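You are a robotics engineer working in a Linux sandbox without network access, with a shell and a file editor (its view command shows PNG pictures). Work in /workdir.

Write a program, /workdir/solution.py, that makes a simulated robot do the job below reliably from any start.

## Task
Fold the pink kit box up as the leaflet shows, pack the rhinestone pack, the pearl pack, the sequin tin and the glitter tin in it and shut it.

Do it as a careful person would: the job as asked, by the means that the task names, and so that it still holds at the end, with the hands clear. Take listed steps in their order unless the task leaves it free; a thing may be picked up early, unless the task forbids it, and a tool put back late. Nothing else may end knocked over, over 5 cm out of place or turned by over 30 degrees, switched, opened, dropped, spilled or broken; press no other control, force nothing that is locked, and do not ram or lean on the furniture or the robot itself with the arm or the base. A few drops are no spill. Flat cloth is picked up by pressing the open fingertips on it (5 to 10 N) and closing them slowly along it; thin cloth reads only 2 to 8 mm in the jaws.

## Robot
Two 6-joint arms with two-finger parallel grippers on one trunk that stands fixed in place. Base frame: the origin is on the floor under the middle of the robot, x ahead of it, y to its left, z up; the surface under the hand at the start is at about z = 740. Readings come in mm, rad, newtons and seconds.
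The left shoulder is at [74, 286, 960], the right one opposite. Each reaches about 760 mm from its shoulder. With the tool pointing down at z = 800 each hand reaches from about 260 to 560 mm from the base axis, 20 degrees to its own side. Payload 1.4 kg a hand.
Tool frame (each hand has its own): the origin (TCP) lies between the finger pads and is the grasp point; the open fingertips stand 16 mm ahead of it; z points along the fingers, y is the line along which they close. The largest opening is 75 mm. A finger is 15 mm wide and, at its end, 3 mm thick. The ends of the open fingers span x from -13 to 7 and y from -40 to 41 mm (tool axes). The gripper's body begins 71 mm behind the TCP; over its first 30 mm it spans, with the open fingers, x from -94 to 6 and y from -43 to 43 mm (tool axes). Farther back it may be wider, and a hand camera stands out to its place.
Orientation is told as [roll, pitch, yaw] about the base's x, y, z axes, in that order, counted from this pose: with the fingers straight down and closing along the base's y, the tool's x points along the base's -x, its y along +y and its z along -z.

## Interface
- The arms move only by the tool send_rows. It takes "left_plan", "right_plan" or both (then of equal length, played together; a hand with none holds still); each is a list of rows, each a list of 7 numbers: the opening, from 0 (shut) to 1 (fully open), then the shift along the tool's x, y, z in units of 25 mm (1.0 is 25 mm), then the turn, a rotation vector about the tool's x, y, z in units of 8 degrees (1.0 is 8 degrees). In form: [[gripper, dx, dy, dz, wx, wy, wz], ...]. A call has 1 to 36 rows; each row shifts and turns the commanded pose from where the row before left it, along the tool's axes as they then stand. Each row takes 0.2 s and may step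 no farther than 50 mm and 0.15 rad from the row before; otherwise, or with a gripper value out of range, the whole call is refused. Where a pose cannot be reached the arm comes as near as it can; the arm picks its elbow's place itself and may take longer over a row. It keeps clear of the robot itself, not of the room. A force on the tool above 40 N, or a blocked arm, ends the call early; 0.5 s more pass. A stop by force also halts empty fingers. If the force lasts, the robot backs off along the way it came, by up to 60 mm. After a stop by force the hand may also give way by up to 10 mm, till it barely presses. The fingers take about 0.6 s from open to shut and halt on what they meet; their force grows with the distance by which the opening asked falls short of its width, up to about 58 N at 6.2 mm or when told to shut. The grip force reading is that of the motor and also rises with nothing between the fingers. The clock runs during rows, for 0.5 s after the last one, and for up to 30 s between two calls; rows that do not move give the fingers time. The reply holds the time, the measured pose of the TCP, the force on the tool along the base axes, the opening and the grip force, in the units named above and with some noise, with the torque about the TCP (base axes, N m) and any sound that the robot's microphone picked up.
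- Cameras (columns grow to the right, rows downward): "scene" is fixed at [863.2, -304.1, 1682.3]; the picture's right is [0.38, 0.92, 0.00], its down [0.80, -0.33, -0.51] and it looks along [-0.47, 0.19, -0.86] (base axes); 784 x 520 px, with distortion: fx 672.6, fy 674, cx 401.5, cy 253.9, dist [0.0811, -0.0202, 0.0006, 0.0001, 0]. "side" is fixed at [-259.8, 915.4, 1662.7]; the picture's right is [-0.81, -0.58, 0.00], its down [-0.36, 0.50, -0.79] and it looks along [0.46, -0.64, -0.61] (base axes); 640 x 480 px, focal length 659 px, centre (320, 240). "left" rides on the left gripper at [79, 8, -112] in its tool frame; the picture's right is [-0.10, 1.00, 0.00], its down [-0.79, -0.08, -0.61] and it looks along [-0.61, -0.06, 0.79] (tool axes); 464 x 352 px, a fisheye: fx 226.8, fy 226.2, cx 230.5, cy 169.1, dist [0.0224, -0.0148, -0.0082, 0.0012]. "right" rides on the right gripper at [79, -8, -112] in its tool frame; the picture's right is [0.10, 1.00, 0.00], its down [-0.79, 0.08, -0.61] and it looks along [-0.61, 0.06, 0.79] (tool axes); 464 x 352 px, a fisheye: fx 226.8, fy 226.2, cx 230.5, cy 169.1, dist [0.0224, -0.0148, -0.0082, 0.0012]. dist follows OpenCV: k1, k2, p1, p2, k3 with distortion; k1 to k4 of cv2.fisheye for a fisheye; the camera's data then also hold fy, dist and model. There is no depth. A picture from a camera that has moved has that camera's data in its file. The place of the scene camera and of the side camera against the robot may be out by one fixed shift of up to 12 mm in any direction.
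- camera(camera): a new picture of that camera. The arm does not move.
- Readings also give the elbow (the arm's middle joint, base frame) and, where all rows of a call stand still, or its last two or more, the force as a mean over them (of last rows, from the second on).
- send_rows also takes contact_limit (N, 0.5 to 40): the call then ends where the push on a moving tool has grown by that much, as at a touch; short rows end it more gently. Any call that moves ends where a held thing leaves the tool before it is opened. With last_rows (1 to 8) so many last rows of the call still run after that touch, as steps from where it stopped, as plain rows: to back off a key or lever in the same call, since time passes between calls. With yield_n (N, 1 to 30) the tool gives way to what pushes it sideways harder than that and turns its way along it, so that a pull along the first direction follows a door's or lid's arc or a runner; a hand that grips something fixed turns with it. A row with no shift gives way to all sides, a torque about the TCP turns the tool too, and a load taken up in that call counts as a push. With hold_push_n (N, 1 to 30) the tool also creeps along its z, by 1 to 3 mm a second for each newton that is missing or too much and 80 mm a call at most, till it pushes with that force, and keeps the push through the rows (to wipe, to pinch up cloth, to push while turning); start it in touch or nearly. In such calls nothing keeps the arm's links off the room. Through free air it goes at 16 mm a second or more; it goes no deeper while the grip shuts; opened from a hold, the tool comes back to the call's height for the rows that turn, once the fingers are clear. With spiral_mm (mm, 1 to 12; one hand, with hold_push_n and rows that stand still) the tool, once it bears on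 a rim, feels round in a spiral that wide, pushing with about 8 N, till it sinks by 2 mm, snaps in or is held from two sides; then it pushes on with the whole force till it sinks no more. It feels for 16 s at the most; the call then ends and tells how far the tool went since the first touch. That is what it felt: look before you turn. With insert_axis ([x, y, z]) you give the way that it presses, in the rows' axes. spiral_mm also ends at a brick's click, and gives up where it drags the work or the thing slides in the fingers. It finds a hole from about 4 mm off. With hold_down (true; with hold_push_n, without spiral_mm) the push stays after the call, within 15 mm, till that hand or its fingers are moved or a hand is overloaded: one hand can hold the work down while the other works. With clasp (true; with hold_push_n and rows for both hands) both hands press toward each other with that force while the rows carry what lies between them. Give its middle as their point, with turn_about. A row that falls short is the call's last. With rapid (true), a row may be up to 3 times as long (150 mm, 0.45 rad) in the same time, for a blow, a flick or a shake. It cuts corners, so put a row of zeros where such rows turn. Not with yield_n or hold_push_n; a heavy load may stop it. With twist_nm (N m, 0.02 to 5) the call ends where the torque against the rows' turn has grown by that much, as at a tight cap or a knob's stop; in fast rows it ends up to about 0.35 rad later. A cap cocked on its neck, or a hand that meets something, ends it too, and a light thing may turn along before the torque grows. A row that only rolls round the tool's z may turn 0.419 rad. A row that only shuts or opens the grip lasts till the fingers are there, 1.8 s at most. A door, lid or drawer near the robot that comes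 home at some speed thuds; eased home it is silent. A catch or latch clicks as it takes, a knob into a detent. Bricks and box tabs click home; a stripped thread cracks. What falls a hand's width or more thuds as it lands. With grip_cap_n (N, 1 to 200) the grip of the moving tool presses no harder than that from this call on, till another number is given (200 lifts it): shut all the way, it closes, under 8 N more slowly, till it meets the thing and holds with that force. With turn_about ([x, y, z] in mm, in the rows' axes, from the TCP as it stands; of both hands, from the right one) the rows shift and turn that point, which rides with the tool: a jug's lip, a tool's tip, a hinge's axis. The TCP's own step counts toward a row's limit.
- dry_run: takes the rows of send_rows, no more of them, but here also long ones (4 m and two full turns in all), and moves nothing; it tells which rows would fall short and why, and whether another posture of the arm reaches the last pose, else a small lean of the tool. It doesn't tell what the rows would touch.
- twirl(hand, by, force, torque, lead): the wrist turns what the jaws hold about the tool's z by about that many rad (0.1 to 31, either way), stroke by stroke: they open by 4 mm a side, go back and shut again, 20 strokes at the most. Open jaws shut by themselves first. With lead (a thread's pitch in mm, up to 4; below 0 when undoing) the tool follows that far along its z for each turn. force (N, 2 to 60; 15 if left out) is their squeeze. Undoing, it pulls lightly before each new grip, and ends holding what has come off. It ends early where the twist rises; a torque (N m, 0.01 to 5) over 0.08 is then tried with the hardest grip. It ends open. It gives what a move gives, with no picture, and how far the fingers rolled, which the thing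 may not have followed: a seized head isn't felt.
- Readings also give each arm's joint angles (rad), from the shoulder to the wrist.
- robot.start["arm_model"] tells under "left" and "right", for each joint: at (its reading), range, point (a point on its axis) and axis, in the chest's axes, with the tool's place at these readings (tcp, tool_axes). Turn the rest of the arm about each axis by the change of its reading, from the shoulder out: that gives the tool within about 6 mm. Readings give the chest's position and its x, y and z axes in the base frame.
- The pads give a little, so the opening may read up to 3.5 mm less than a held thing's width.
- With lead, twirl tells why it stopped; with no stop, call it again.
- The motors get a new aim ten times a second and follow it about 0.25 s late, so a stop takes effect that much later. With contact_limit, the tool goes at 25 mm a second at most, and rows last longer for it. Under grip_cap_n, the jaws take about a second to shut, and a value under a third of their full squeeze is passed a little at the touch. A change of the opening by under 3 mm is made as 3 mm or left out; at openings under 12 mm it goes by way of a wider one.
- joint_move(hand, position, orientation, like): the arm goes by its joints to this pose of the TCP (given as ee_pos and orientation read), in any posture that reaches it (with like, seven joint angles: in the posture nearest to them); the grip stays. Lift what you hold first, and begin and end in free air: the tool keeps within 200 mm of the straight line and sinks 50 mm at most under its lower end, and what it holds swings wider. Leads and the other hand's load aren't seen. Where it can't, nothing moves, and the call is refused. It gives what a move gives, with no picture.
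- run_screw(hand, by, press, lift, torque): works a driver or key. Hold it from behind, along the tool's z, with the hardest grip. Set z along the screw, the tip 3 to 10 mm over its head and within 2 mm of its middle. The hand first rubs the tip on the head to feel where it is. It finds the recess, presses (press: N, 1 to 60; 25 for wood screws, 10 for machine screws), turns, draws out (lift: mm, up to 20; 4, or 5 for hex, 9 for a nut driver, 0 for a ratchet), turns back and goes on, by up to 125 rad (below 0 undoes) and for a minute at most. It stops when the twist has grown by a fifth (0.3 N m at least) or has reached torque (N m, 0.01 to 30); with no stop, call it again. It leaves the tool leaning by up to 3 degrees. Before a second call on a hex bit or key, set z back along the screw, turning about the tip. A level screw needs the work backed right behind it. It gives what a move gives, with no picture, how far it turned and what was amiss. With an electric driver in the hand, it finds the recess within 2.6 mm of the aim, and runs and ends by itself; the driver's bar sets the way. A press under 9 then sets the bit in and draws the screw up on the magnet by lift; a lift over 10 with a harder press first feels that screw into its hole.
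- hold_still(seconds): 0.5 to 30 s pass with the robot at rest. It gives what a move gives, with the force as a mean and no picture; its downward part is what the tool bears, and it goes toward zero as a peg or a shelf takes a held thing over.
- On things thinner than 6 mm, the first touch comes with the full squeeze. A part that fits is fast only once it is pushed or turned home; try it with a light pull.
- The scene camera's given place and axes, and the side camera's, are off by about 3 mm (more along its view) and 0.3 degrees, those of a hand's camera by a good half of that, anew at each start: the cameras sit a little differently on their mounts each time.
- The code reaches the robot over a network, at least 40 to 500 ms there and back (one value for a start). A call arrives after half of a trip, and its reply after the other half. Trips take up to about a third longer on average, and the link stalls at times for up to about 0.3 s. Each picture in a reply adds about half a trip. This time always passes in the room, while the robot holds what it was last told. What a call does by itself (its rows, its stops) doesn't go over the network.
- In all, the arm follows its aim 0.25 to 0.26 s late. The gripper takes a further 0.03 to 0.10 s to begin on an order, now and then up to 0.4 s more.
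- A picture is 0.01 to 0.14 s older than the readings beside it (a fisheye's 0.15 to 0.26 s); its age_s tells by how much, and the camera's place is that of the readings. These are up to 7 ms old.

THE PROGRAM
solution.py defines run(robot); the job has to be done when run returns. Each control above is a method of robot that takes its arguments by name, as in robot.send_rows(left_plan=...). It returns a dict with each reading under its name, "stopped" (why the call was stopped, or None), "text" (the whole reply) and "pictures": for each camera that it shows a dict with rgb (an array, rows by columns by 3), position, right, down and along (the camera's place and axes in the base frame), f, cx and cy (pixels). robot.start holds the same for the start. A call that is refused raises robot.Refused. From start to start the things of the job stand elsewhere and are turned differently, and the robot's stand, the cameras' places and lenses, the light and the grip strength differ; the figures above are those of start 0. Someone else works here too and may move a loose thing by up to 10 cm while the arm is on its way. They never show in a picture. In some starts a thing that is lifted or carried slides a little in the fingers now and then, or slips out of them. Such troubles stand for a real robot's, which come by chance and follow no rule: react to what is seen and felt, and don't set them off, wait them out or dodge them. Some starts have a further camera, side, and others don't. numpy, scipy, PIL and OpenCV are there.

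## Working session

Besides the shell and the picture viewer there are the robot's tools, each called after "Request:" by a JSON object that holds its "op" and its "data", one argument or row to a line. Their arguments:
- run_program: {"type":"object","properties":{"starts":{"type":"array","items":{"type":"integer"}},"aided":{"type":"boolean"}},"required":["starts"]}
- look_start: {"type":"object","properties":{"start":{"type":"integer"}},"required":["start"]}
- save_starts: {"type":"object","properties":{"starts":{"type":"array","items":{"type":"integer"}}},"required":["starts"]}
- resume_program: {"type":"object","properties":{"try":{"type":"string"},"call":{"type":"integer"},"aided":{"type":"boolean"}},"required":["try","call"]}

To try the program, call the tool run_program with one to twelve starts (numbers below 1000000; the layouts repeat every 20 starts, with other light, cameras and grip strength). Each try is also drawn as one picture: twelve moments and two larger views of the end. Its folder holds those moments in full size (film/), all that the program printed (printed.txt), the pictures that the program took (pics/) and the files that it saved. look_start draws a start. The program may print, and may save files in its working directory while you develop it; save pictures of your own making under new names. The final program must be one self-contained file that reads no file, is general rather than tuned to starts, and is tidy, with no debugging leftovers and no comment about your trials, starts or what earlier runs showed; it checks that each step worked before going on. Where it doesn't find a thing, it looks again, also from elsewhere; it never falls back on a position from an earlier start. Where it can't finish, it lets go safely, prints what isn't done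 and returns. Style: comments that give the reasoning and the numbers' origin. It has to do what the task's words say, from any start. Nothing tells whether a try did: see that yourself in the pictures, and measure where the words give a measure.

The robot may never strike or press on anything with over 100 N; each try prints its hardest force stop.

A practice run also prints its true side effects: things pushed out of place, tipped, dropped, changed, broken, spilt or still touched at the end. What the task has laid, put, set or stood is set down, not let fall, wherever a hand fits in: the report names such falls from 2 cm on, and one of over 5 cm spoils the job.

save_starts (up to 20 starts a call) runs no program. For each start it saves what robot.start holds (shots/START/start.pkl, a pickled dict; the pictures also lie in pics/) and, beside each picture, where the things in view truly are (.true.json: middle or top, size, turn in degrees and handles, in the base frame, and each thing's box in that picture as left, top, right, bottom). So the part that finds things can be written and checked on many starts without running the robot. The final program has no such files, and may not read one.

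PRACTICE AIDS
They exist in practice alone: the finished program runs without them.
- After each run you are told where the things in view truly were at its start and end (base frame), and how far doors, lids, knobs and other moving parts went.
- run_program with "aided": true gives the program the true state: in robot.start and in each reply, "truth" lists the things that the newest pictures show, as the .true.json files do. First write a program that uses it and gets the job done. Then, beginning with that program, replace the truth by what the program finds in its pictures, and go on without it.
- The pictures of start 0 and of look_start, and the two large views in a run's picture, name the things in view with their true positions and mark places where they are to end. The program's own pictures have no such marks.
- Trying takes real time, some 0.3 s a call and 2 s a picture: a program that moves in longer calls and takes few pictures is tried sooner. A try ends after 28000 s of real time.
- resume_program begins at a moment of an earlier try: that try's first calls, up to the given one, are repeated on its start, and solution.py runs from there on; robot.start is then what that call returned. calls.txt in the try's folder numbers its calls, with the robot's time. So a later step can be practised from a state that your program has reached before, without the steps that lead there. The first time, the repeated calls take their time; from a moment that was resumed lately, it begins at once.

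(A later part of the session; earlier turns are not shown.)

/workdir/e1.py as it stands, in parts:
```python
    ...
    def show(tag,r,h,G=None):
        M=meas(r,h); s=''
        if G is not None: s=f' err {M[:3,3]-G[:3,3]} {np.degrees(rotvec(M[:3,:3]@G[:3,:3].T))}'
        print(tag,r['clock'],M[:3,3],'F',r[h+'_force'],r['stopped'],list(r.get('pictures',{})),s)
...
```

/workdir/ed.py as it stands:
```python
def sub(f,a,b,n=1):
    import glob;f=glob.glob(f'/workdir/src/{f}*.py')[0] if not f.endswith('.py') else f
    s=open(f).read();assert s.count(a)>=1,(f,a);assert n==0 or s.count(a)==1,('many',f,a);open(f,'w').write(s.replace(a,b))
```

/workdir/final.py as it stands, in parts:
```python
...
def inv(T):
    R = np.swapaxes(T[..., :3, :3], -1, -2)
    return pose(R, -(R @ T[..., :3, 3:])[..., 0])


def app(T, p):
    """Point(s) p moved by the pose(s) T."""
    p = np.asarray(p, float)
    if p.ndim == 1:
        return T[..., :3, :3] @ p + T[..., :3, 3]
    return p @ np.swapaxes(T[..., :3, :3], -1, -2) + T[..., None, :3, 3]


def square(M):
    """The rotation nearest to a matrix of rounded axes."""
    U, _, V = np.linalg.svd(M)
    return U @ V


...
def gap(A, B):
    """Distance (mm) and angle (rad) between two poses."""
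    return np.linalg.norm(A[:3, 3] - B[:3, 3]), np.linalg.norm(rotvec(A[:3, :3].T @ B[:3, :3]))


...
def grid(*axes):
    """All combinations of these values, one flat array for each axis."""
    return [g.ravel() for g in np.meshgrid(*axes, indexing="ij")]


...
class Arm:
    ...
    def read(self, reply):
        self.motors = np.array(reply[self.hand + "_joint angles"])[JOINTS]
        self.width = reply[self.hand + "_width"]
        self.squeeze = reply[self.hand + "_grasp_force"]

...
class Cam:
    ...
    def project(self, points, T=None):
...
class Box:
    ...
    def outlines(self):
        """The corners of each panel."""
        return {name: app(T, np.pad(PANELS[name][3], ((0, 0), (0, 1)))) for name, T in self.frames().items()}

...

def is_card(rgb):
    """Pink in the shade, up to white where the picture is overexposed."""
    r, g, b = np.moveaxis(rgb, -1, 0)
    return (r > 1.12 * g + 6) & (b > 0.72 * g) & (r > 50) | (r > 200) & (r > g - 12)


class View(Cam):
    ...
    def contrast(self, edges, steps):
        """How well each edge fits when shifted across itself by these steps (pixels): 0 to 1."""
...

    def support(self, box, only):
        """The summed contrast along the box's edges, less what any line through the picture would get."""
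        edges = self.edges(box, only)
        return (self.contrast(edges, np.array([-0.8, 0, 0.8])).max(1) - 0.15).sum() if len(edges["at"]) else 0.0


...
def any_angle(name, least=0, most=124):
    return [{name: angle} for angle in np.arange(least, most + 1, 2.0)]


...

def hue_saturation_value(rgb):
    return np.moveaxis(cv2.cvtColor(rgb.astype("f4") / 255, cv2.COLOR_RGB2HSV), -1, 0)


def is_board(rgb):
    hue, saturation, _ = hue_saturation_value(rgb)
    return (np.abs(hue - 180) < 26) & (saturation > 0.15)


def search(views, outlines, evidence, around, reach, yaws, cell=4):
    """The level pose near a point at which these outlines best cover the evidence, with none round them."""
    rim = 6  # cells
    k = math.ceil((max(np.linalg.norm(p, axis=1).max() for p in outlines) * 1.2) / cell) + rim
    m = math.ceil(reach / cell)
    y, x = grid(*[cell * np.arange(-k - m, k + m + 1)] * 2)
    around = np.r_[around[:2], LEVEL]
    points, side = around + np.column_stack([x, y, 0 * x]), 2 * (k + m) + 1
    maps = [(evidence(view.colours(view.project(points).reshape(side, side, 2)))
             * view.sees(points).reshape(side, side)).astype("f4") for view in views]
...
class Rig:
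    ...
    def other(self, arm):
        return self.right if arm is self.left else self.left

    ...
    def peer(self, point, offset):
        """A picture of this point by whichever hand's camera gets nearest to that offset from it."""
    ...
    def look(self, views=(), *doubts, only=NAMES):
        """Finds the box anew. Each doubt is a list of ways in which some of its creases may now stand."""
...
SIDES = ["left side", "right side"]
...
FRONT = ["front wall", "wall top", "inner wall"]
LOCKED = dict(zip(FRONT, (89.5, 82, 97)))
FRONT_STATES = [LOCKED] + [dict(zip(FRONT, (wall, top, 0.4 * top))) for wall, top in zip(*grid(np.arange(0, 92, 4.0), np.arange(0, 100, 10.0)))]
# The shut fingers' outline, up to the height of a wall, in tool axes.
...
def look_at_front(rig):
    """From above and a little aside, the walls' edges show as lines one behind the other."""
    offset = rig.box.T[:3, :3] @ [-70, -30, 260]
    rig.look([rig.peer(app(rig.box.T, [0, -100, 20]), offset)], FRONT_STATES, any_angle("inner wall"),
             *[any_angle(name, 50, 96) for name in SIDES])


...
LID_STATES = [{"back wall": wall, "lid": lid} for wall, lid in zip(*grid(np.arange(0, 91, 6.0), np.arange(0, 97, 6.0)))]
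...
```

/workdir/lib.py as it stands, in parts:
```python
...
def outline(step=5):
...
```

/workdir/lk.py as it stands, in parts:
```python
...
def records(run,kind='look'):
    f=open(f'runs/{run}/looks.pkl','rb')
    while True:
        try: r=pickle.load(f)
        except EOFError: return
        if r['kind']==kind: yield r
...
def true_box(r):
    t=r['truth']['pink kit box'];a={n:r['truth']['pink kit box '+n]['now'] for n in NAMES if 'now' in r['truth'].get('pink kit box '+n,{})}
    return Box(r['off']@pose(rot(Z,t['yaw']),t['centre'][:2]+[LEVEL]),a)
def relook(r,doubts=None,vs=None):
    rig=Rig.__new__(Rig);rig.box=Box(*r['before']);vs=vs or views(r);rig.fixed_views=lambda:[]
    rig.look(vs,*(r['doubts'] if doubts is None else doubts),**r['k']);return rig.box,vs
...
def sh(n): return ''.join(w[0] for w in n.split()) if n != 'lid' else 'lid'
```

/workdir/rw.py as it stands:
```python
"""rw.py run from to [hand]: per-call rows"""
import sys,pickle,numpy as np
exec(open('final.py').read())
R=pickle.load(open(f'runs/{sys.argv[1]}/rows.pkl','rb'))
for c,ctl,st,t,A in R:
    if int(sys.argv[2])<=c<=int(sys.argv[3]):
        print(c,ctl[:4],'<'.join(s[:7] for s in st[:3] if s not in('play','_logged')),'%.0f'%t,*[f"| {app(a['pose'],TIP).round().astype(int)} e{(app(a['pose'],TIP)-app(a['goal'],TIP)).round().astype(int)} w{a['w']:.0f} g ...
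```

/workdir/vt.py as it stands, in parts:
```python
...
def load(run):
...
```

View /workdir/v/a.png

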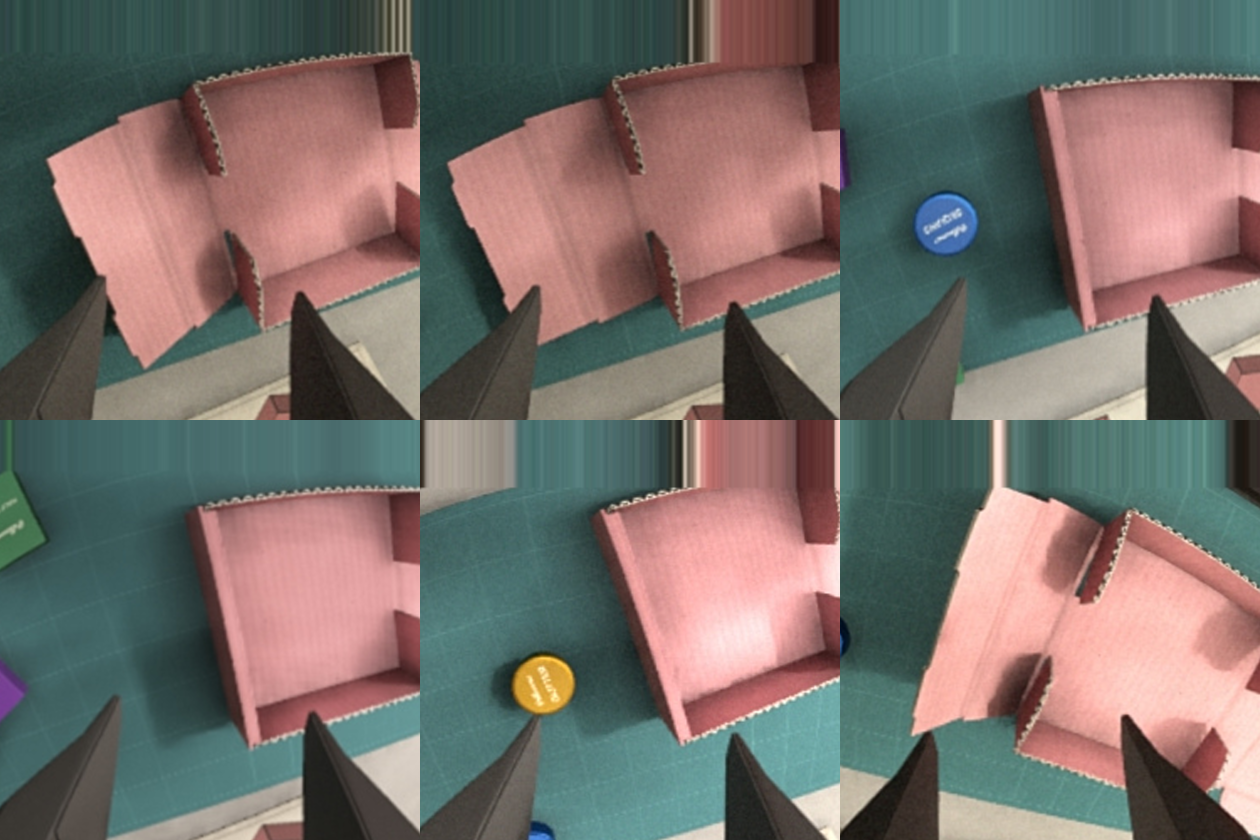

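```bash
cd /workdir && python3 rw.py 049_start0 482 497; python3 rw.py 049_start3 532 546; python3 rw.py 049_start0 410 420
```

```text
482 send travel<park 997 | [304 428 915] e[-2 -3  0] w0 g44 F[2 0 1] | [ 305 -369  918] e[-1  2  4] w75 g0 F[ 2 -1  1]
483 send travel<grip 1002 | [295 146 816] e[-1  0  0] w28 g0 F[1 0 1] | [ 304 -369  918] e[-1  2  3] w75 g0 F[3 0 0]
484 send grip<raise_f 1005 | [307 145 767] e[ 0 -1 -1] w2 g58 F[1 0 2] | [ 304 -369  918] e[-1  2  3] w75 g0 F[2 0 0]
485 send raise_f<run 1007 | [306 150 806] e[-1 -1  1] w2 g58 F[ 2 -3 -1] | [ 304 -369  918] e[-1  2  3] w75 g0 F[2 1 0]
486 send travel<raise_f 1011 | [306 150 806] e[-1 -1  1] w2 g58 F[ 1 -2 -1] | [ 393 -119  823] e[-3  1 -2] w0 g43 F[ 2 -2  0]
487 send raise_f<run 1014 | [305 150 805] e[-1  0  0] w2 g57 F[ 1 -2 -2] | [393 -79 777] e[-2  0  1] w0 g44 F[ 1 -1  0]
488 send raise_f<run 1016 | [300 155 765] e[-7  9 -3] w2 g58 F[-1  6 12] | [399 -47 779] e[ 4 -7 -4] w0 g44 F[ 1 -3 -2]
489 send raise_f<run 1018 | [300 155 765] e[-6  9 -3] w2 g58 F[ 0  5 12] | [394  -9 795] e[ 0 -3  2] w0 g43 F[ 2 -2 -2]
490 send raise_f<run 1020 | [305 155 766] e[-7  8 -3] w2 g58 F[-5  5  9] | [395   9 798] e[ 1 -2  2] w0 g43 F[-2 -4  1]
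491 hold wait<raise_f<run 1026 | [305 155 766] e[-7  9 -3] w2 g58 F[-4  4 10] | [395  10 798] e[ 1 -1  2] w0 g43 F[-3 -2  2]
492 send raise_f<run 1030 | [305 155 766] e[-7  9 -3] w2 g58 F[-3  3 10] | [ 397 -119  827] e[1 1 1] w0 g44 F[-1  2 -3]
493 send release<raise_f 1034 | [315 146 825] e[ 1 -1  2] w28 g0 F[0 0 0] | [ 396 -119  827] e[1 1 1] w0 g44 F[ 0  0 -1]
494 send travel<park 1039 | [304 427 916] e[-2 -4  1] w28 g0 F[2 0 0] | [ 397 -119  827] e[2 1 2] w0 g44 F[ 0  1 -2]
495 send travel<peer 1042 | [304 427 916] e[-2 -4  1] w28 g0 F[1 0 0] | [398 -10 899] e[1 2 2] w75 g0 F[-3 -2 -1]
496 hold wait<view<view_ 1043 | [304 427 916] e[-2 -4  1] w28 g0 F[2 1 0] | [398 -10 899] e[1 2 2] w75 g0 F[-2 -3  0]
532 send travel<park 1344 | [302 432 913] e[-3  1 -2] w0 g42 F[2 1 0] | [ 307 -371  915] e[2 0 0] w75 g0 F[2 0 2]
533 send travel<grip 1350 | [429 238 813] e[-4  2 -4] w28 g0 F[2 1 2] | [ 307 -371  915] e[2 0 0] w75 g0 F[2 0 1]
534 send grip<raise_f 1353 | [416 237 763] e[-6  1 -5] w2 g54 F[0 1 2] | [ 306 -371  915] e[1 0 0] w75 g0 F[3 0 1]
535 send raise_f<run 1355 | [420 243 799] e[-3  2 -6] w2 g54 F[-3 -1  0] | [ 306 -371  915] e[1 0 0] w75 g0 F[2 0 1]
536 send travel<raise_f 1359 | [420 243 799] e[-3  2 -6] w2 g54 F[-4 -1  0] | [329 -29 822] e[-2 -1 -4] w0 g41 F[-2  0  2]
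537 send raise_f<run 1362 | [421 243 799] e[-3  2 -5] w2 g54 F[-3 -1 -2] | [331  13 775] e[-1  1 -1] w0 g41 F[-2 -2  0]
538 send raise_f<run 1365 | [421 253 761] e[-2 16 -7] w2 g54 F[-1  5 13] | [327  42 771] e[ -7 -10 -11] w0 g41 F[-2 -6  1]
539 send raise_f<run 1367 | [421 253 761] e[-2 16 -7] w2 g54 F[-2  3 15] | [331  75 785] e[ -3 -10  -8] w0 g42 F[-4 -7  1]
540 send raise_f<run 1370 | [417 254 762] e[-1 17 -7] w2 g54 F[ 5  5 10] | [330  93 794] e[ -4 -10  -3] w0 g42 F[-2 -4  1]
541 hold wait<raise_f<run 1376 | [417 253 762] e[-1 17 -7] w2 g54 F[ 4  5 10] | [331  93 793] e[ -4 -10  -3] w0 g41 F[-2 -5  2]
542 send raise_f<run 1381 | [416 253 761] e[-2 17 -7] w2 g54 F[ 4  4 11] | [330 -28 822] e[-2  0 -4] w0 g42 F[ 2  2 -2]
543 send release<raise_f 1384 | [412 240 818] e[-4  3 -5] w28 g0 F[-2  0 -2] | [330 -27 822] e[-2  1 -4] w0 g42 F[ 1  2 -2]
544 send travel<park 1388 | [413 240 819] e[-4  3 -5] w28 g0 F[-1  1 -2] | [ 304 -370  917] e[-1  1  2] w0 g42 F[ 0  2 -2]
545 send travel<peer 1392 | [340  92 898] e[-1  3 -4] w75 g0 F[ 2  0 -1] | [ 304 -370  917] e[-1  1  2] w0 g41 F[ 1  0 -1]
546 hold wait<view<view_ 1394 | [341  93 898] e[-1  3 -4] w75 g0 F[ 0  1 -1] | [ 304 -370  917] e[-1  1  3] w0 g42 F[ 0  0 -1]
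410 send travel<park 713 | [305 430 916] e[ 0 -1  1] w28 g0 F[ 0  0 -2] | [ 304 -370  915] e[-1  1  1] w75 g0 F[0 0 0]
411 send travel<fold_ea 716 | [305 430 916] e[ 0 -1  1] w28 g0 F[-1  0 -2] | [395 -72 811] e[ 0  0 -1] w0 g44 F[2 2 1]
412 send fold_ea<fold_ea 719 | [305 431 917] e[0 0 2] w28 g0 F[ 0  0 -2] | [390 -74 748] e[-4 -2 -4] w0 g44 F[ 2  1 18]
413 send travel<fold_ea 725 | [288 229 821] e[-2  1 -1] w0 g40 F[-2  2  1] | [391 -73 749] e[-4 -2 -3] w0 g44 F[ 0  0 18]
414 send fold_ea<fold_ea 733 | [311 212 779] e[-20  63  15] w0 g40 F[-5 16  5] | [391 -74 749] e[-4 -2 -3] w0 g45 F[ 1  0 19]
415 send fold_ea<fold_ea 734 | [309 211 781] e[-22  62  17] w0 g40 F[ 0 13  4] | [391 -74 749] e[-4 -2 -3] w0 g45 F[ 1  0 18]
416 hold wait<fold_ea<fold_ea 742 | [308 209 781] e[-23  60  17] w0 g40 F[-3 12  6] | [391 -75 749] e[-4 -3 -3] w0 g44 F[ 0  0 19]
417 send fold_ea<fold_ea 746 | [341 220 829] e[ 0 -1  2] w0 g40 F[ 0  0 -1] | [391 -75 749] e[-4 -3 -3] w0 g45 F[ 1  0 19]
418 send release<fold_ea 750 | [341 220 829] e[ 0 -2  3] w0 g40 F[ 0  0 -2] | [395 -73 810] e[ 1 -1 -2] w0 g45 F[ 0  0 -2]
419 send travel<park 753 | [341 219 829] e[ 0 -2  3] w0 g40 F[-1  0 -2] | [ 304 -370  916] e[-1  1  1] w0 g44 F[ 3 -1  2]
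420 send travel<peer 755 | [329 164 870] e[-2 -1 -1] w75 g0 F[-3  1  0] | [ 304 -370  916] e[-1  1  1] w0 g44 F[2 0 1]
```

```bash
cd /workdir && cat > pn.py <<'E'
"""pn.py runs... : first lifts, measured tilt error and tip places at the bite"""
import sys,pickle,re,numpy as np
exec(open('final.py').read())
for run in sys.argv[2:]:
    R=pickle.load(open(f'runs/{run}/rows.pkl','rb'));L=open(f'runs/{run}/log.txt').read().split('\n');last=0
    for l in L:
        m=re.match(r'\[(\d+) \d+s\]\s+pinch (\w+) (\w) y(\S+) f(\S+) r(\S+) t(\d+): (\d+)>(\d+) g (.*)',l)
        if 'inspect' in l: last=int(l[1:].split()[0])
        if not m or not eval(sys.argv[1],dict(a=int(m[8]))): continue
        rows=[r[4][m[3]=='r'] for r in R if last<r[0]<=int(m[1]) and 'lift' in r[2]]
        if not rows: continue
        out=1 if m[2][0]=='r' else -1;ov=np.array([out,0,0]) if m[2]!='lf' else np.array([0,1,0])
        def tips(T,w):
            p=app(T,np.array([[-2.5,w/2,16],[-2.5,-w/2,16]]));return p[np.argsort(p@ov)]
        k=next((i for i,a in enumerate(rows) if a['g']>=9.5),len(rows)-1);s=''
        for a in rows[k:k+4]:
            p,g=tips(a['pose'],a['w']),tips(a['goal'],a['w']);s+=f" [g{a['g']:.0f} zi{p[0,2]-752:.1f} dz{p[1,2]-p[0,2]:.1f}/{g[1,2]-g[0,2]:.1f} x{(p[0]-g[0])@ov:.0f}]"
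        print(run[-7:],m[2],f'f{m[5]} r{m[6]}','OK ' if not m[10].endswith(',0') else 'bad',f"n{k+1} w{rows[k]['w']:.0f}",s)
E
python3 pn.py 'a<=3' 049_start0 049_start1 049_start3 049_start10
```

```text
_start0 ls f-1 r0 OK  n4 w57  [g15 zi-3.5 dz-0.3/-2.3 x10] [g13 zi-3.5 dz4.2/2.5 x10] [g12 zi-3.3 dz9.0/7.3 x9] [g10 zi-3.1 dz13.6/11.9 x9]
_start0 rs f1 r0 OK  n4 w56  [g12 zi-4.3 dz-0.8/-2.3 x7] [g11 zi-3.6 dz3.8/2.5 x7] [g10 zi-4.3 dz8.1/7.2 x5] [g8 zi-3.9 dz12.2/11.8 x5]
_start0 lf f1 r0 OK  n1 w61  [g13 zi-4.5 dz-2.1/-2.5 x-1] [g11 zi-4.3 dz3.1/2.7 x-1] [g11 zi-4.1 dz7.6/7.6 x-1] [g8 zi-3.9 dz12.0/12.5 x-2]
_start0 llw f-1 r0 bad n4 w51  [g17 zi-3.4 dz-0.0/-2.1 x10] [g0 zi-3.6 dz3.8/2.1 x9]
_start0 llw f-1 r0 bad n4 w52  [g15 zi-4.0 dz0.1/-2.1 x10] [g0 zi-3.4 dz3.5/2.1 x7]
_start0 llw f-1 r0 bad n3 w52  [g10 zi-4.2 dz-0.3/-2.1 x9] [g0 zi-3.5 dz3.9/2.2 x7]
_start0 llw f-1 r0 bad n3 w52  [g12 zi-4.2 dz-0.2/-2.1 x9] [g0 zi-3.7 dz3.8/2.2 x7]
_start0 llw f-1 r0 bad n3 w54  [g15 zi-3.8 dz-0.4/-2.2 x7] [g0 zi-3.4 dz3.4/2.2 x5]
_start0 llw f-1 r0 bad n3 w52  [g13 zi-4.7 dz-0.3/-2.1 x9] [g11 zi-3.8 dz4.1/2.3 x8] [g0 zi-3.4 dz7.6/6.4 x5]
_start0 llw f-1 r0 bad n3 w54  [g15 zi-5.2 dz-0.1/-2.2 x8] [g14 zi-3.6 dz4.0/2.4 x6] [g0 zi-3.3 dz7.6/6.5 x4]
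_start0 llw f-1 r0 bad n3 w54  [g16 zi-5.0 dz0.0/-2.2 x8] [g17 zi-3.5 dz4.3/2.4 x6] [g15 zi-3.2 dz8.1/6.8 x4] [g0 zi-3.4 dz11.8/10.6 x4]
_start0 llw f-1 r0 bad n2 w55  [g10 zi-4.4 dz-0.3/-2.2 x6] [g10 zi-3.8 dz4.2/2.4 x5] [g8 zi-3.6 dz8.2/7.0 x4] [g6 zi-3.6 dz12.7/11.5 x3]
_start0 rlw f1 r12 bad n2 w55  [g11 zi-4.6 dz-2.1/-2.2 x3] [g10 zi-4.6 dz2.7/2.4 x3] [g8 zi-4.3 dz6.6/7.0 x2] [g0 zi-4.0 dz10.7/11.1 x2]
_start0 rlw f1 r12 OK  n3 w52  [g10 zi-4.5 dz-1.6/-2.1 x6] [g8 zi-4.3 dz3.0/2.3 x6] [g7 zi-4.8 dz7.1/6.6 x5] [g6 zi-4.8 dz10.5/10.9 x3]
_start1 ls f1 r0 bad n3 w60  [g13 zi-4.1 dz0.5/-2.4 x12] [g12 zi-2.7 dz5.1/2.7 x11] [g10 zi-0.7 dz9.6/7.7 x8] [g0 zi-0.3 dz13.8/12.1 x5]
_start1 ls f1 r0 OK  n3 w61  [g19 zi-3.6 dz0.4/-2.4 x11] [g18 zi-3.7 dz5.5/2.7 x11] [g16 zi-1.3 dz9.8/7.7 x8] [g13 zi-0.4 dz13.9/12.7 x6]
_start1 rs f1 r0 OK  n2 w64  [g14 zi-1.0 dz-1.7/-2.6 x3] [g12 zi-1.0 dz4.0/2.8 x2] [g10 zi-0.7 dz8.7/8.1 x0] [g8 zi-1.3 dz13.1/13.3 x-1]
_start1 lf f1 r0 OK  n1 w60  [g15 zi-1.4 dz-1.9/-2.4 x3] [g13 zi-1.2 dz3.3/2.6 x3] [g11 zi-0.9 dz8.0/7.6 x2] [g8 zi-0.9 dz12.0/12.4 x1]
_start1 llw f1 r0 bad n3 w53  [g14 zi-1.7 dz-0.6/-2.1 x9] [g13 zi-1.5 dz4.0/2.3 x9] [g11 zi-1.1 dz8.3/6.8 x8] [g0 zi-1.0 dz11.5/10.6 x6]
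_start1 llw f1 r0 OK  n3 w55  [g14 zi-1.9 dz-0.6/-2.2 x9] [g14 zi-1.4 dz3.9/2.4 x8] [g15 zi-0.9 dz8.0/6.9 x7] [g15 zi-1.3 dz12.4/11.3 x6]
_start1 rlw f1 r0 OK  n1 w60  [g14 zi-1.4 dz-1.7/-2.4 x-0] [g14 zi-1.1 dz3.2/2.7 x-0] [g14 zi-1.9 dz7.5/7.7 x-3] [g12 zi-2.3 dz11.9/12.5 x-5]
_start3 rs f1 r0 OK  n1 w66  [g12 zi-3.3 dz-2.5/-2.7 x1] [g11 zi-2.9 dz3.4/2.9 x0] [g8 zi-2.4 dz8.7/8.4 x0] [g6 zi-2.1 dz13.8/13.8 x-1]
_start3 ls f-1 r0 bad n5 w55  [g15 zi-2.1 dz-0.3/-2.2 x11] [g14 zi-2.0 dz4.3/2.4 x11] [g13 zi-2.4 dz9.0/7.0 x11] [g0 zi-2.3 dz12.7/10.9 x10]
_start3 ls f-1 r0 bad n5 w55  [g19 zi-2.3 dz-0.3/-2.2 x12] [g17 zi-1.9 dz4.6/2.4 x12] [g16 zi-2.2 dz8.8/7.0 x11] [g0 zi-2.2 dz12.1/10.7 x9]
_start3 ls f-1 r0 bad n5 w53  [g13 zi-2.5 dz-0.3/-2.1 x12] [g12 zi-2.2 dz4.2/2.3 x12] [g0 zi-2.1 dz8.1/6.5 x10]
_start3 ls f-1 r0 OK  n5 w54  [g14 zi-2.5 dz-0.3/-2.2 x12] [g13 zi-2.1 dz4.3/2.4 x11] [g12 zi-2.3 dz8.4/6.9 x11] [g11 zi-1.7 dz12.8/11.3 x10]
start10 ls f-1 r0 OK  n3 w60  [g13 zi-3.5 dz-1.0/-2.4 x8] [g12 zi-3.3 dz3.9/2.6 x8] [g11 zi-3.1 dz8.9/7.6 x7] [g9 zi-3.1 dz13.5/12.5 x7]
start10 rs f1 r0 OK  n2 w64  [g14 zi-5.3 dz-2.0/-2.6 x3] [g13 zi-4.6 dz3.3/2.8 x3] [g12 zi-4.6 dz8.3/8.1 x1] [g8 zi-4.5 dz13.1/13.3 x1]
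```

```bash
cd /workdir && sed -i 's/for a in rows\[k:k+4\]:/for a in (rows[:k+1] if "-" in sys.argv[1] else rows[k:k+4]):/' pn.py && python3 pn.py '-1<a<=3' 049_start0 049_start3 | awk 'NR<=6||NR>=15' | cut -c1-220; python3 pn.py '3<a<=12' 049_start0 049_start1 | cut -c1-200
```

```text
_start0 ls f-1 r0 OK  n4 w57  [g0 zi-3.5 dz-1.7/-2.6 x5] [g9 zi-3.7 dz-1.6/-2.5 x6] [g9 zi-3.6 dz-0.8/-2.4 x8] [g15 zi-3.5 dz-0.3/-2.3 x10]
_start0 rs f1 r0 OK  n4 w56  [g0 zi-4.5 dz-2.1/-2.6 x2] [g6 zi-4.8 dz-2.0/-2.5 x3] [g8 zi-4.3 dz-1.5/-2.4 x5] [g12 zi-4.3 dz-0.8/-2.3 x7]
_start0 lf f1 r0 OK  n1 w61  [g13 zi-4.5 dz-2.1/-2.5 x-1]
_start0 llw f-1 r0 bad n4 w51  [g0 zi-3.5 dz-0.3/-2.3 x8] [g0 zi-3.8 dz-0.3/-2.1 x8] [g7 zi-3.5 dz-0.1/-2.1 x9] [g17 zi-3.4 dz-0.0/-2.1 x10]
_start0 llw f-1 r0 bad n4 w52  [g0 zi-3.9 dz-0.1/-2.3 x8] [g0 zi-3.8 dz-0.3/-2.1 x8] [g7 zi-3.5 dz-0.3/-2.1 x8] [g15 zi-4.0 dz0.1/-2.1 x10]
_start0 llw f-1 r0 bad n3 w52  [g0 zi-3.9 dz-0.4/-2.3 x8] [g0 zi-3.7 dz-0.5/-2.1 x7] [g10 zi-4.2 dz-0.3/-2.1 x9]
_start3 rs f1 r0 OK  n1 w66  [g12 zi-3.3 dz-2.5/-2.7 x1]
_start3 ls f-1 r0 bad n5 w55  [g0 zi-2.0 dz-1.0/-2.5 x10] [g0 zi-2.3 dz-0.8/-2.4 x10] [g0 zi-2.4 dz-0.6/-2.3 x10] [g6 zi-2.2 dz-0.4/-2.2 x11] [g15 zi-2.1 dz-0.3/-2.2 x11]
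_start3 ls f-1 r0 bad n5 w55  [g0 zi-2.3 dz-0.1/-2.6 x10] [g0 zi-2.4 dz-0.5/-2.5 x10] [g0 zi-2.3 dz-0.5/-2.3 x10] [g4 zi-2.5 dz-0.5/-2.2 x10] [g19 zi-2.3 dz-0.3/-2.2 x12]
_start3 ls f-1 r0 bad n5 w53  [g0 zi-2.2 dz-0.9/-2.5 x11] [g0 zi-2.3 dz-0.3/-2.4 x11] [g0 zi-2.6 dz-0.6/-2.3 x11] [g0 zi-2.3 dz-0.4/-2.2 x11] [g13 zi-2.5 dz-0.3/-2.1 x12]
_start3 ls f-1 r0 OK  n5 w54  [g0 zi-2.4 dz-1.1/-2.5 x11] [g0 zi-2.5 dz-0.8/-2.4 x10] [g0 zi-2.3 dz-0.9/-2.3 x10] [g3 zi-2.2 dz-0.6/-2.2 x10] [g14 zi-2.5 dz-0.3/-2.2 x12]
_start0 ls f-1 r0 OK  n3 w59  [g11 zi-3.2 dz1.3/0.0 x7] [g9 zi-3.1 dz6.5/5.1 x7] [g8 zi-3.4 dz11.6/10.2 x7] [g4 zi-2.8 dz16.3/15.0 x5]
_start0 rs f1 r12 OK  n3 w60  [g11 zi-4.3 dz-1.5/-2.4 x4] [g10 zi-3.8 dz3.1/2.2 x4] [g8 zi-4.0 dz7.5/6.7 x4] [g6 zi-3.7 dz11.6/11.1 x3]
_start0 lf f1 r0 bad n1 w61  [g14 zi-4.5 dz-1.9/-2.4 x-0] [g11 zi-4.6 dz3.3/2.6 x-1] [g7 zi-4.1 dz7.6/7.4 x-1] [g4 zi-4.0 dz11.6/12.1 x-2]
_start0 llw f-1 r0 OK  n2 w55  [g11 zi-5.0 dz0.1/-2.2 x6] [g10 zi-3.5 dz3.7/2.4 x4] [g7 zi-3.4 dz8.0/6.9 x3] [g4 zi-3.2 dz12.1/11.2 x2]
_start0 rlw f1 r24 bad n3 w54  [g11 zi-4.2 dz-1.8/-2.2 x5] [g10 zi-4.3 dz2.2/1.9 x5] [g10 zi-4.5 dz6.1/5.9 x5] [g9 zi-4.1 dz9.9/9.8 x5]
_start0 rlw f1 r24 bad n2 w55  [g10 zi-4.5 dz-2.0/-2.2 x3] [g10 zi-4.2 dz2.0/2.0 x3] [g9 zi-4.3 dz6.0/6.1 x3] [g7 zi-3.7 dz9.9/10.2 x3]
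_start0 rlw f1 r24 bad n3 w52  [g10 zi-4.5 dz-1.7/-2.1 x5] [g10 zi-3.8 dz2.2/1.9 x6] [g8 zi-4.2 dz6.1/5.8 x5] [g7 zi-4.0 dz9.7/9.8 x5]
_start0 rlw f1 r24 bad n2 w55  [g10 zi-4.3 dz-1.9/-2.2 x3] [g10 zi-4.3 dz1.7/2.0 x3] [g8 zi-4.1 dz6.2/6.2 x2] [g6 zi-4.2 dz10.1/10.3 x2]
_start0 rlw f1 r24 bad n3 w54  [g11 zi-4.6 dz-2.0/-2.2 x4] [g10 zi-4.4 dz2.1/2.0 x4] [g10 zi-4.4 dz6.0/5.9 x5] [g0 zi-3.8 dz9.5/9.4 x4]
_start0 rlw f1 r24 bad n2 w55  [g12 zi-4.2 dz-1.9/-2.2 x2] [g10 zi-4.4 dz2.0/2.0 x2] [g9 zi-4.2 dz5.6/6.2 x2] [g7 zi-3.9 dz10.3/10.3 x2]
_start0 rlw f1 r24 bad n3 w54  [g10 zi-3.9 dz-1.5/-2.2 x5] [g10 zi-4.1 dz2.5/2.1 x5] [g9 zi-3.6 dz6.5/6.3 x5] [g0 zi-3.7 dz9.9/10.0 x4]
_start0 rlw f1 r24 bad n3 w52  [g10 zi-4.6 dz-1.7/-2.1 x6] [g10 zi-3.8 dz2.5/2.1 x6] [g8 zi-3.9 dz6.3/6.2 x5] [g7 zi-3.9 dz10.4/10.3 x5]
_start0 rlw f1 r24 bad n3 w52  [g10 zi-4.5 dz-1.7/-2.1 x5] [g9 zi-4.1 dz2.4/2.1 x5] [g8 zi-3.9 dz6.6/6.2 x6] [g7 zi-4.0 dz10.2/10.4 x5]
_start0 rlw f1 r24 bad n3 w52  [g11 zi-4.3 dz-1.8/-2.1 x6] [g11 zi-3.8 dz2.2/2.1 x6] [g9 zi-4.3 dz6.3/6.2 x5] [g7 zi-3.6 dz10.3/10.3 x5]
_start0 rlw f1 r24 OK  n2 w54  [g10 zi-4.5 dz-1.6/-2.2 x3] [g8 zi-4.0 dz2.2/2.2 x3] [g6 zi-4.0 dz6.5/6.5 x4] [g7 zi-3.8 dz10.4/10.4 x5]
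_start1 ls f1 r12 OK  n3 w60  [g13 zi-2.1 dz2.4/-0.0 x10] [g11 zi-0.8 dz7.6/5.2 x9] [g10 zi-0.6 dz11.7/10.3 x7] [g7 zi-0.1 dz16.5/15.2 x6]
_start1 rs f1 r12 OK  n2 w63  [g10 zi-0.9 dz0.8/0.0 x2] [g8 zi-0.3 dz5.8/5.2 x2] [g6 zi-0.1 dz10.6/10.4 x1] [g3 zi-0.0 dz14.9/14.3 x3]
_start1 lf f1 r0 bad n1 w63  [g14 zi-1.2 dz-0.6/0.0 x0] [g15 zi-1.3 dz4.7/4.9 x-1] [g9 zi-0.7 dz8.9/9.2 x-0] [g4 zi-0.6 dz12.9/13.6 x-2]
_start1 llw f1 r0 OK  n2 w55  [g14 zi-1.6 dz1.4/-0.0 x7] [g12 zi-1.4 dz6.0/4.8 x6] [g10 zi-0.8 dz10.4/9.4 x4] [g6 zi-1.4 dz14.7/13.9 x4]
_start1 rlw f1 r24 OK  n1 w63  [g10 zi-0.8 dz0.1/0.0 x-1] [g8 zi-0.6 dz5.0/4.5 x0] [g5 zi-0.8 dz9.0/8.9 x-1] [g7 zi-0.6 dz13.0/12.6 x2]
```

```bash
cd /workdir && python3 rw.py 049_start10 202 210 l; python3 rw.py 049_start1 198 209 l;  python3 rw.py 049_start0 898 913 l | grep -v -E 'view|hover'; python3 rw.py 049_start1 732 743 l
```

```text
202 send hover<fold 286 | [279  51 826] e[-1  0 -3] w75 g0 F[-4  4 -1]
203 send lift<fold 290 | [276  56 750] e[-7  6 -3] w65 g0 F[-3  1 23]
204 send lift<fold 291 | [278  56 750] e[-7  6 -4] w62 g0 F[-4 -1 25]
205 send lift<fold 292 | [279  56 750] e[-7  6 -3] w60 g7 F[-3  1 24]
206 send lift<fold 293 | [279  56 751] e[-9  6 -3] w58 g13 F[-4  0 25]
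207 send lift<fold 295 | [279  56 753] e[-9  6 -3] w58 g9 F[-3  0 23]
208 send lift<fold 296 | [281  56 755] e[-7  6 -3] w57 g5 F[-4 -1 22]
209 send lift<fold 297 | [279  56 759] e[-11   5  -1] w52 g0 F[ 0  0 -1]
210 join resync<lift 298 | [279  56 759] e[0 0 0] w52 g0 F[0 1 0]
198 send hover<fold 306 | [341 174 827] e[-1  0 -1] w75 g0 F[-2  0  1]
199 send lift<fold 310 | [336 176 750] e[-9  3 -3] w64 g0 F[-4  0 23]
200 send lift<fold 311 | [338 176 750] e[-9  3 -3] w61 g0 F[-3  0 23]
201 send lift<fold 313 | [337 176 751] e[-11   2  -2] w60 g10 F[-2  0 24]
202 send lift<fold 314 | [340 175 755] e[-9  2 -2] w59 g5 F[-2  0 25]
203 send lift<fold 315 | [342 175 758] e[-9  2 -1] w57 g7 F[-2  0 23]
204 send lift<fold 317 | [345 175 760] e[-7  2 -2] w56 g1 F[-2  0 22]
205 send lift<fold 318 | [345 175 762] e[-9  2 -2] w52 g5 F[-2  0 23]
206 send lift<fold 320 | [346 175 763] e[-10   2  -2] w50 g2 F[-2 -1 22]
207 send lift<fold 322 | [346 175 764] e[-13   2  -2] w47 g4 F[-4  0 21]
208 send bend_ov<fold 324 | [350 174 765] e[-23   0   6] w20 g2 F[ 3  0 -1]
209 join resync<bend_ov 325 | [354 174 763] e[ 3  1 -2] w20 g2 F[0 0 0]
906 send lift<fold 1742 | [461 312 747] e[ 2 -2 -7] w58 g6 F[-2  0 20]
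907 send lift<fold 1743 | [461 312 747] e[ 3 -2 -7] w55 g10 F[ 3  0 19]
908 send lift<fold 1744 | [461 312 749] e[ 3 -2 -7] w55 g10 F[ 3 -1 20]
909 send lift<fold 1745 | [460 312 751] e[ 3 -3 -8] w54 g9 F[ 2 -1 18]
910 send lift<fold 1746 | [460 312 753] e[ 3 -3 -7] w54 g7 F[ 3  0 18]
911 send lift<fold 1748 | [458 311 755] e[ 2 -3 -8] w53 g0 F[ 2  0 19]
912 send lift<fold 1750 | [455 312 757] e[ 2 -3 -8] w49 g0 F[ 3  0 18]
913 send fold<fold_ 1753 | [470 315 827] e[ 3  0 -3] w75 g0 F[-6  2  1]
732 send hover<fold 1579 | [319 340 829] e[-1  2  2] w75 g0 F[ 2  1 -1]
733 send lift<fold 1584 | [318 336 751] e[-7 -2 -1] w59 g0 F[-3  1 21]
734 send lift<fold 1585 | [319 337 751] e[-8 -2 -1] w57 g6 F[-2  0 24]
735 send lift<fold 1586 | [319 337 751] e[-9 -1 -1] w57 g14 F[-2  0 25]
736 send lift<fold 1588 | [320 337 754] e[-8 -1 -1] w56 g11 F[-1  0 23]
737 send lift<fold 1589 | [322 337 756] e[-6 -1 -1] w55 g6 F[-2  0 23]
738 send lift<fold 1590 | [322 337 758] e[-9 -1 -1] w51 g8 F[-4  2 23]
739 send lift<fold 1592 | [323 337 760] e[-8 -1 -2] w50 g3 F[-3  0 22]
740 send lift<fold 1594 | [324 337 761] e[-10  -1  -2] w47 g3 F[-2  0 22]
741 send lift<fold 1596 | [325 338 762] e[-12   0  -2] w43 g5 F[-3  1 20]
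742 send bend_ov<fold 1608 | [325 339 762] e[-25   1   5] w39 g14 F[-5  1 22]
743 hold wait<fold<fold_ 1615 | [325 338 762] e[-25   1   5] w39 g15 F[-4  1 22]
```

```bash
cd /workdir && cat ed.py && python3 - <<'E'
from ed import sub
sub('05','''def is_card(rgb):
    """Pink in the shade, up to white where the picture is overexposed."""
    r, g, b = np.moveaxis(rgb, -1, 0)
    return (r > 1.12 * g + 6) & (b > 0.72 * g) & (r > 50) | (r > 200) & (r > g - 12)
''','''def hue_saturation_value(rgb):
    return np.moveaxis(cv2.cvtColor(rgb.astype("f4") / 255, cv2.COLOR_RGB2HSV), -1, 0)


def is_board(rgb):
    hue, saturation, _ = hue_saturation_value(rgb)
    return (np.abs(hue - 180) < 26) & (saturation > 0.15)


def is_pink(rgb):
    r, g, b = np.moveaxis(rgb, -1, 0)
    return (r > 1.12 * g + 6) & (b > 0.72 * g) & (r > 50)


def is_card(rgb):
    """Pink in the shade, up to white where the picture is overexposed."""
    return is_pink(rgb) | (rgb[..., 0] > 200) & (rgb[..., 0] > rgb[..., 1] - 12)
''')
sub('06','''def hue_saturation_value(rgb):
    return np.moveaxis(cv2.cvtColor(rgb.astype("f4") / 255, cv2.COLOR_RGB2HSV), -1, 0)


def is_board(rgb):
    hue, saturation, _ = hue_saturation_value(rgb)
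    return (np.abs(hue - 180) < 26) & (saturation > 0.15)


''','')
sub('05','''    def support(self, box, only):
        """The summed contrast along the box's edges, less what any line through the picture would get."""
        edges = self.edges(box, only)
        return (self.contrast(edges, np.array([-0.8, 0, 0.8])).max(1) - 0.15).sum() if len(edges["at"]) else 0.0
''','''    @functools.cached_property
    def pinkness(self):
        return 1.0 * is_pink(self.smooth) - is_board(self.smooth)

    def cover(self, box):
        """How much more card than board, in square millimetres, the picture shows within the box's outline."""
        shape = np.zeros(self.rgb.shape[:2], "u1")
        for corners in box.outlines().values():
            rim = np.linspace(corners, np.roll(corners, -1, 0), 4, endpoint=False, axis=1).reshape(-1, 3)  # the lens bends lines
            cv2.fillPoly(shape, [np.int32(self.project(rim) * 16)], 1, shift=4)
        return self.pinkness[shape > 0].sum() * (gap(self.T, box.T)[0] / self.f[0]) ** 2

    def support(self, box, only):
        """The contrast along the box's edges, less what any line would get. The cover rules out gross errors."""
        edges = self.edges(box, only)
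        lines = (self.contrast(edges, np.array([-0.8, 0, 0.8])).max(1) - 0.15).sum() if len(edges["at"]) else 0.0
        return lines + self.cover(box) / 200
''')
sub('11','''FRONT_STATES = [LOCKED] + [dict(zip(FRONT, (wall, top, 0.4 * top))) for wall, top in zip(*grid(np.arange(0, 92, 4.0), np.arange(0, 100, 10.0)))]''',
'''FRONT_STATES = [LOCKED] + [dict(zip(FRONT, (wall, *rest))) for wall in np.arange(0, 91, 3.0)
                           for rest in ((1, 1), (10, 4), (20, 6), (35, 10), (50, 12), (50, 35), (50, 60))]''')
sub('11','''    """From above and a little aside, the walls' edges show as lines one behind the other."""
    offset = rig.box.T[:3, :3] @ [-70, -30, 260]
    rig.look([rig.peer(app(rig.box.T, [0, -100, 20]), offset)], FRONT_STATES, any_angle("inner wall"),
             *[any_angle(name, 50, 96) for name in SIDES])''','''    """From above the tray, both the outline of the front and the face of its inner wall show."""
    offset = rig.box.T[:3, :3] @ [-60, 50, 260]
    rig.look([rig.peer(app(rig.box.T, [0, -90, 20]), offset)], FRONT_STATES, *[any_angle(name, 50, 96) for name in SIDES])''')
E
cat > rl.py <<'E'
"""rl.py filter runs...: re-run looks with the present src; prints those off by >4 deg or >3 mm"""
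exec(open('lk.py').read())
for run in sys.argv[2:]:
    n=0;errs=[];t0=time.time()
    for r in records(run):
        named=list(dict.fromkeys(x for ch in r['doubts'] for x in ch[0]))
        if not named or not eval(sys.argv[1]): continue
        d=[FRONT_STATES if 'wall top' in ch[0] else LID_STATES if 'back wall' in ch[0] else ch for ch in r['doubts'] if list(ch[0])!=['inner wall']]
        try: b,vs=relook(r,d)
        except Failed as e: print(run,r['n'],e);continue
        t=true_box(r);fresh=[x for x in named if r['truth'].get('pink kit box '+x,{}).get('call',0)>=r['call']-6]
        e=[b.angles[x]-t.angles[x] for x in fresh];errs+=e;n+=1;D=inv(t.T)@b.T
        if max(map(abs,e),default=0)>4 or np.linalg.norm(D[:2,3])>3 or os.environ.get('A'): print(run,r['n'],D[:2,3].round(),*[f"{sh(x)}={b.angles[x]:.0f}/{t.angles[x]:.0f}(was {r['after'][1][x]:.0f})" for x in fresh])
    print(run,n,'rms %.1f'%np.sqrt(np.mean(np.square(errs))),'%.1fs each'%((time.time()-t0)/max(n,1)))
E
(python3 rl.py 1 049_start0 049_start3 & python3 rl.py 1 049_start1 049_start10; wait)
```

```text
def sub(f,a,b,n=1):
    import glob;f=glob.glob(f'/workdir/src/{f}*.py')[0] if not f.endswith('.py') else f
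    s=open(f).read();assert s.count(a)>=1,(f,a);assert n==0 or s.count(a)==1,('many',f,a);open(f,'w').write(s.replace(a,b))
049_start1 50 [-0. -1.] fw=49/45(was 45) wt=1/7(was 10) iw=1/2(was 0) ls=82/81(was 82)
049_start1 87 [0. 1.] bw=0/0(was 0) lid=0/-0(was 0) lf=79/63(was 78)
049_start1 92 [0. 4.] bw=91/89(was 91) lid=91/94(was 91) lf=66/86(was 66)
049_start1 93 [-1.  2.] bw=90/89(was 89) lid=92/94(was 92) lf=74/86(was 74)
049_start1 48 rms 3.6 2.0s each
049_start10 55 [ 0. -1.] fw=91/90(was 91) wt=81/79(was 80) iw=96/100(was 24) ls=89/89(was 89) rs=89/90(was 89)
049_start10 23 rms 1.3 1.5s each
049_start0 56 [-1.  0.] lf=65/61(was 65)
049_start0 60 rms 1.4 1.7s each
049_start3 26 rms 1.0 1.6s each
```

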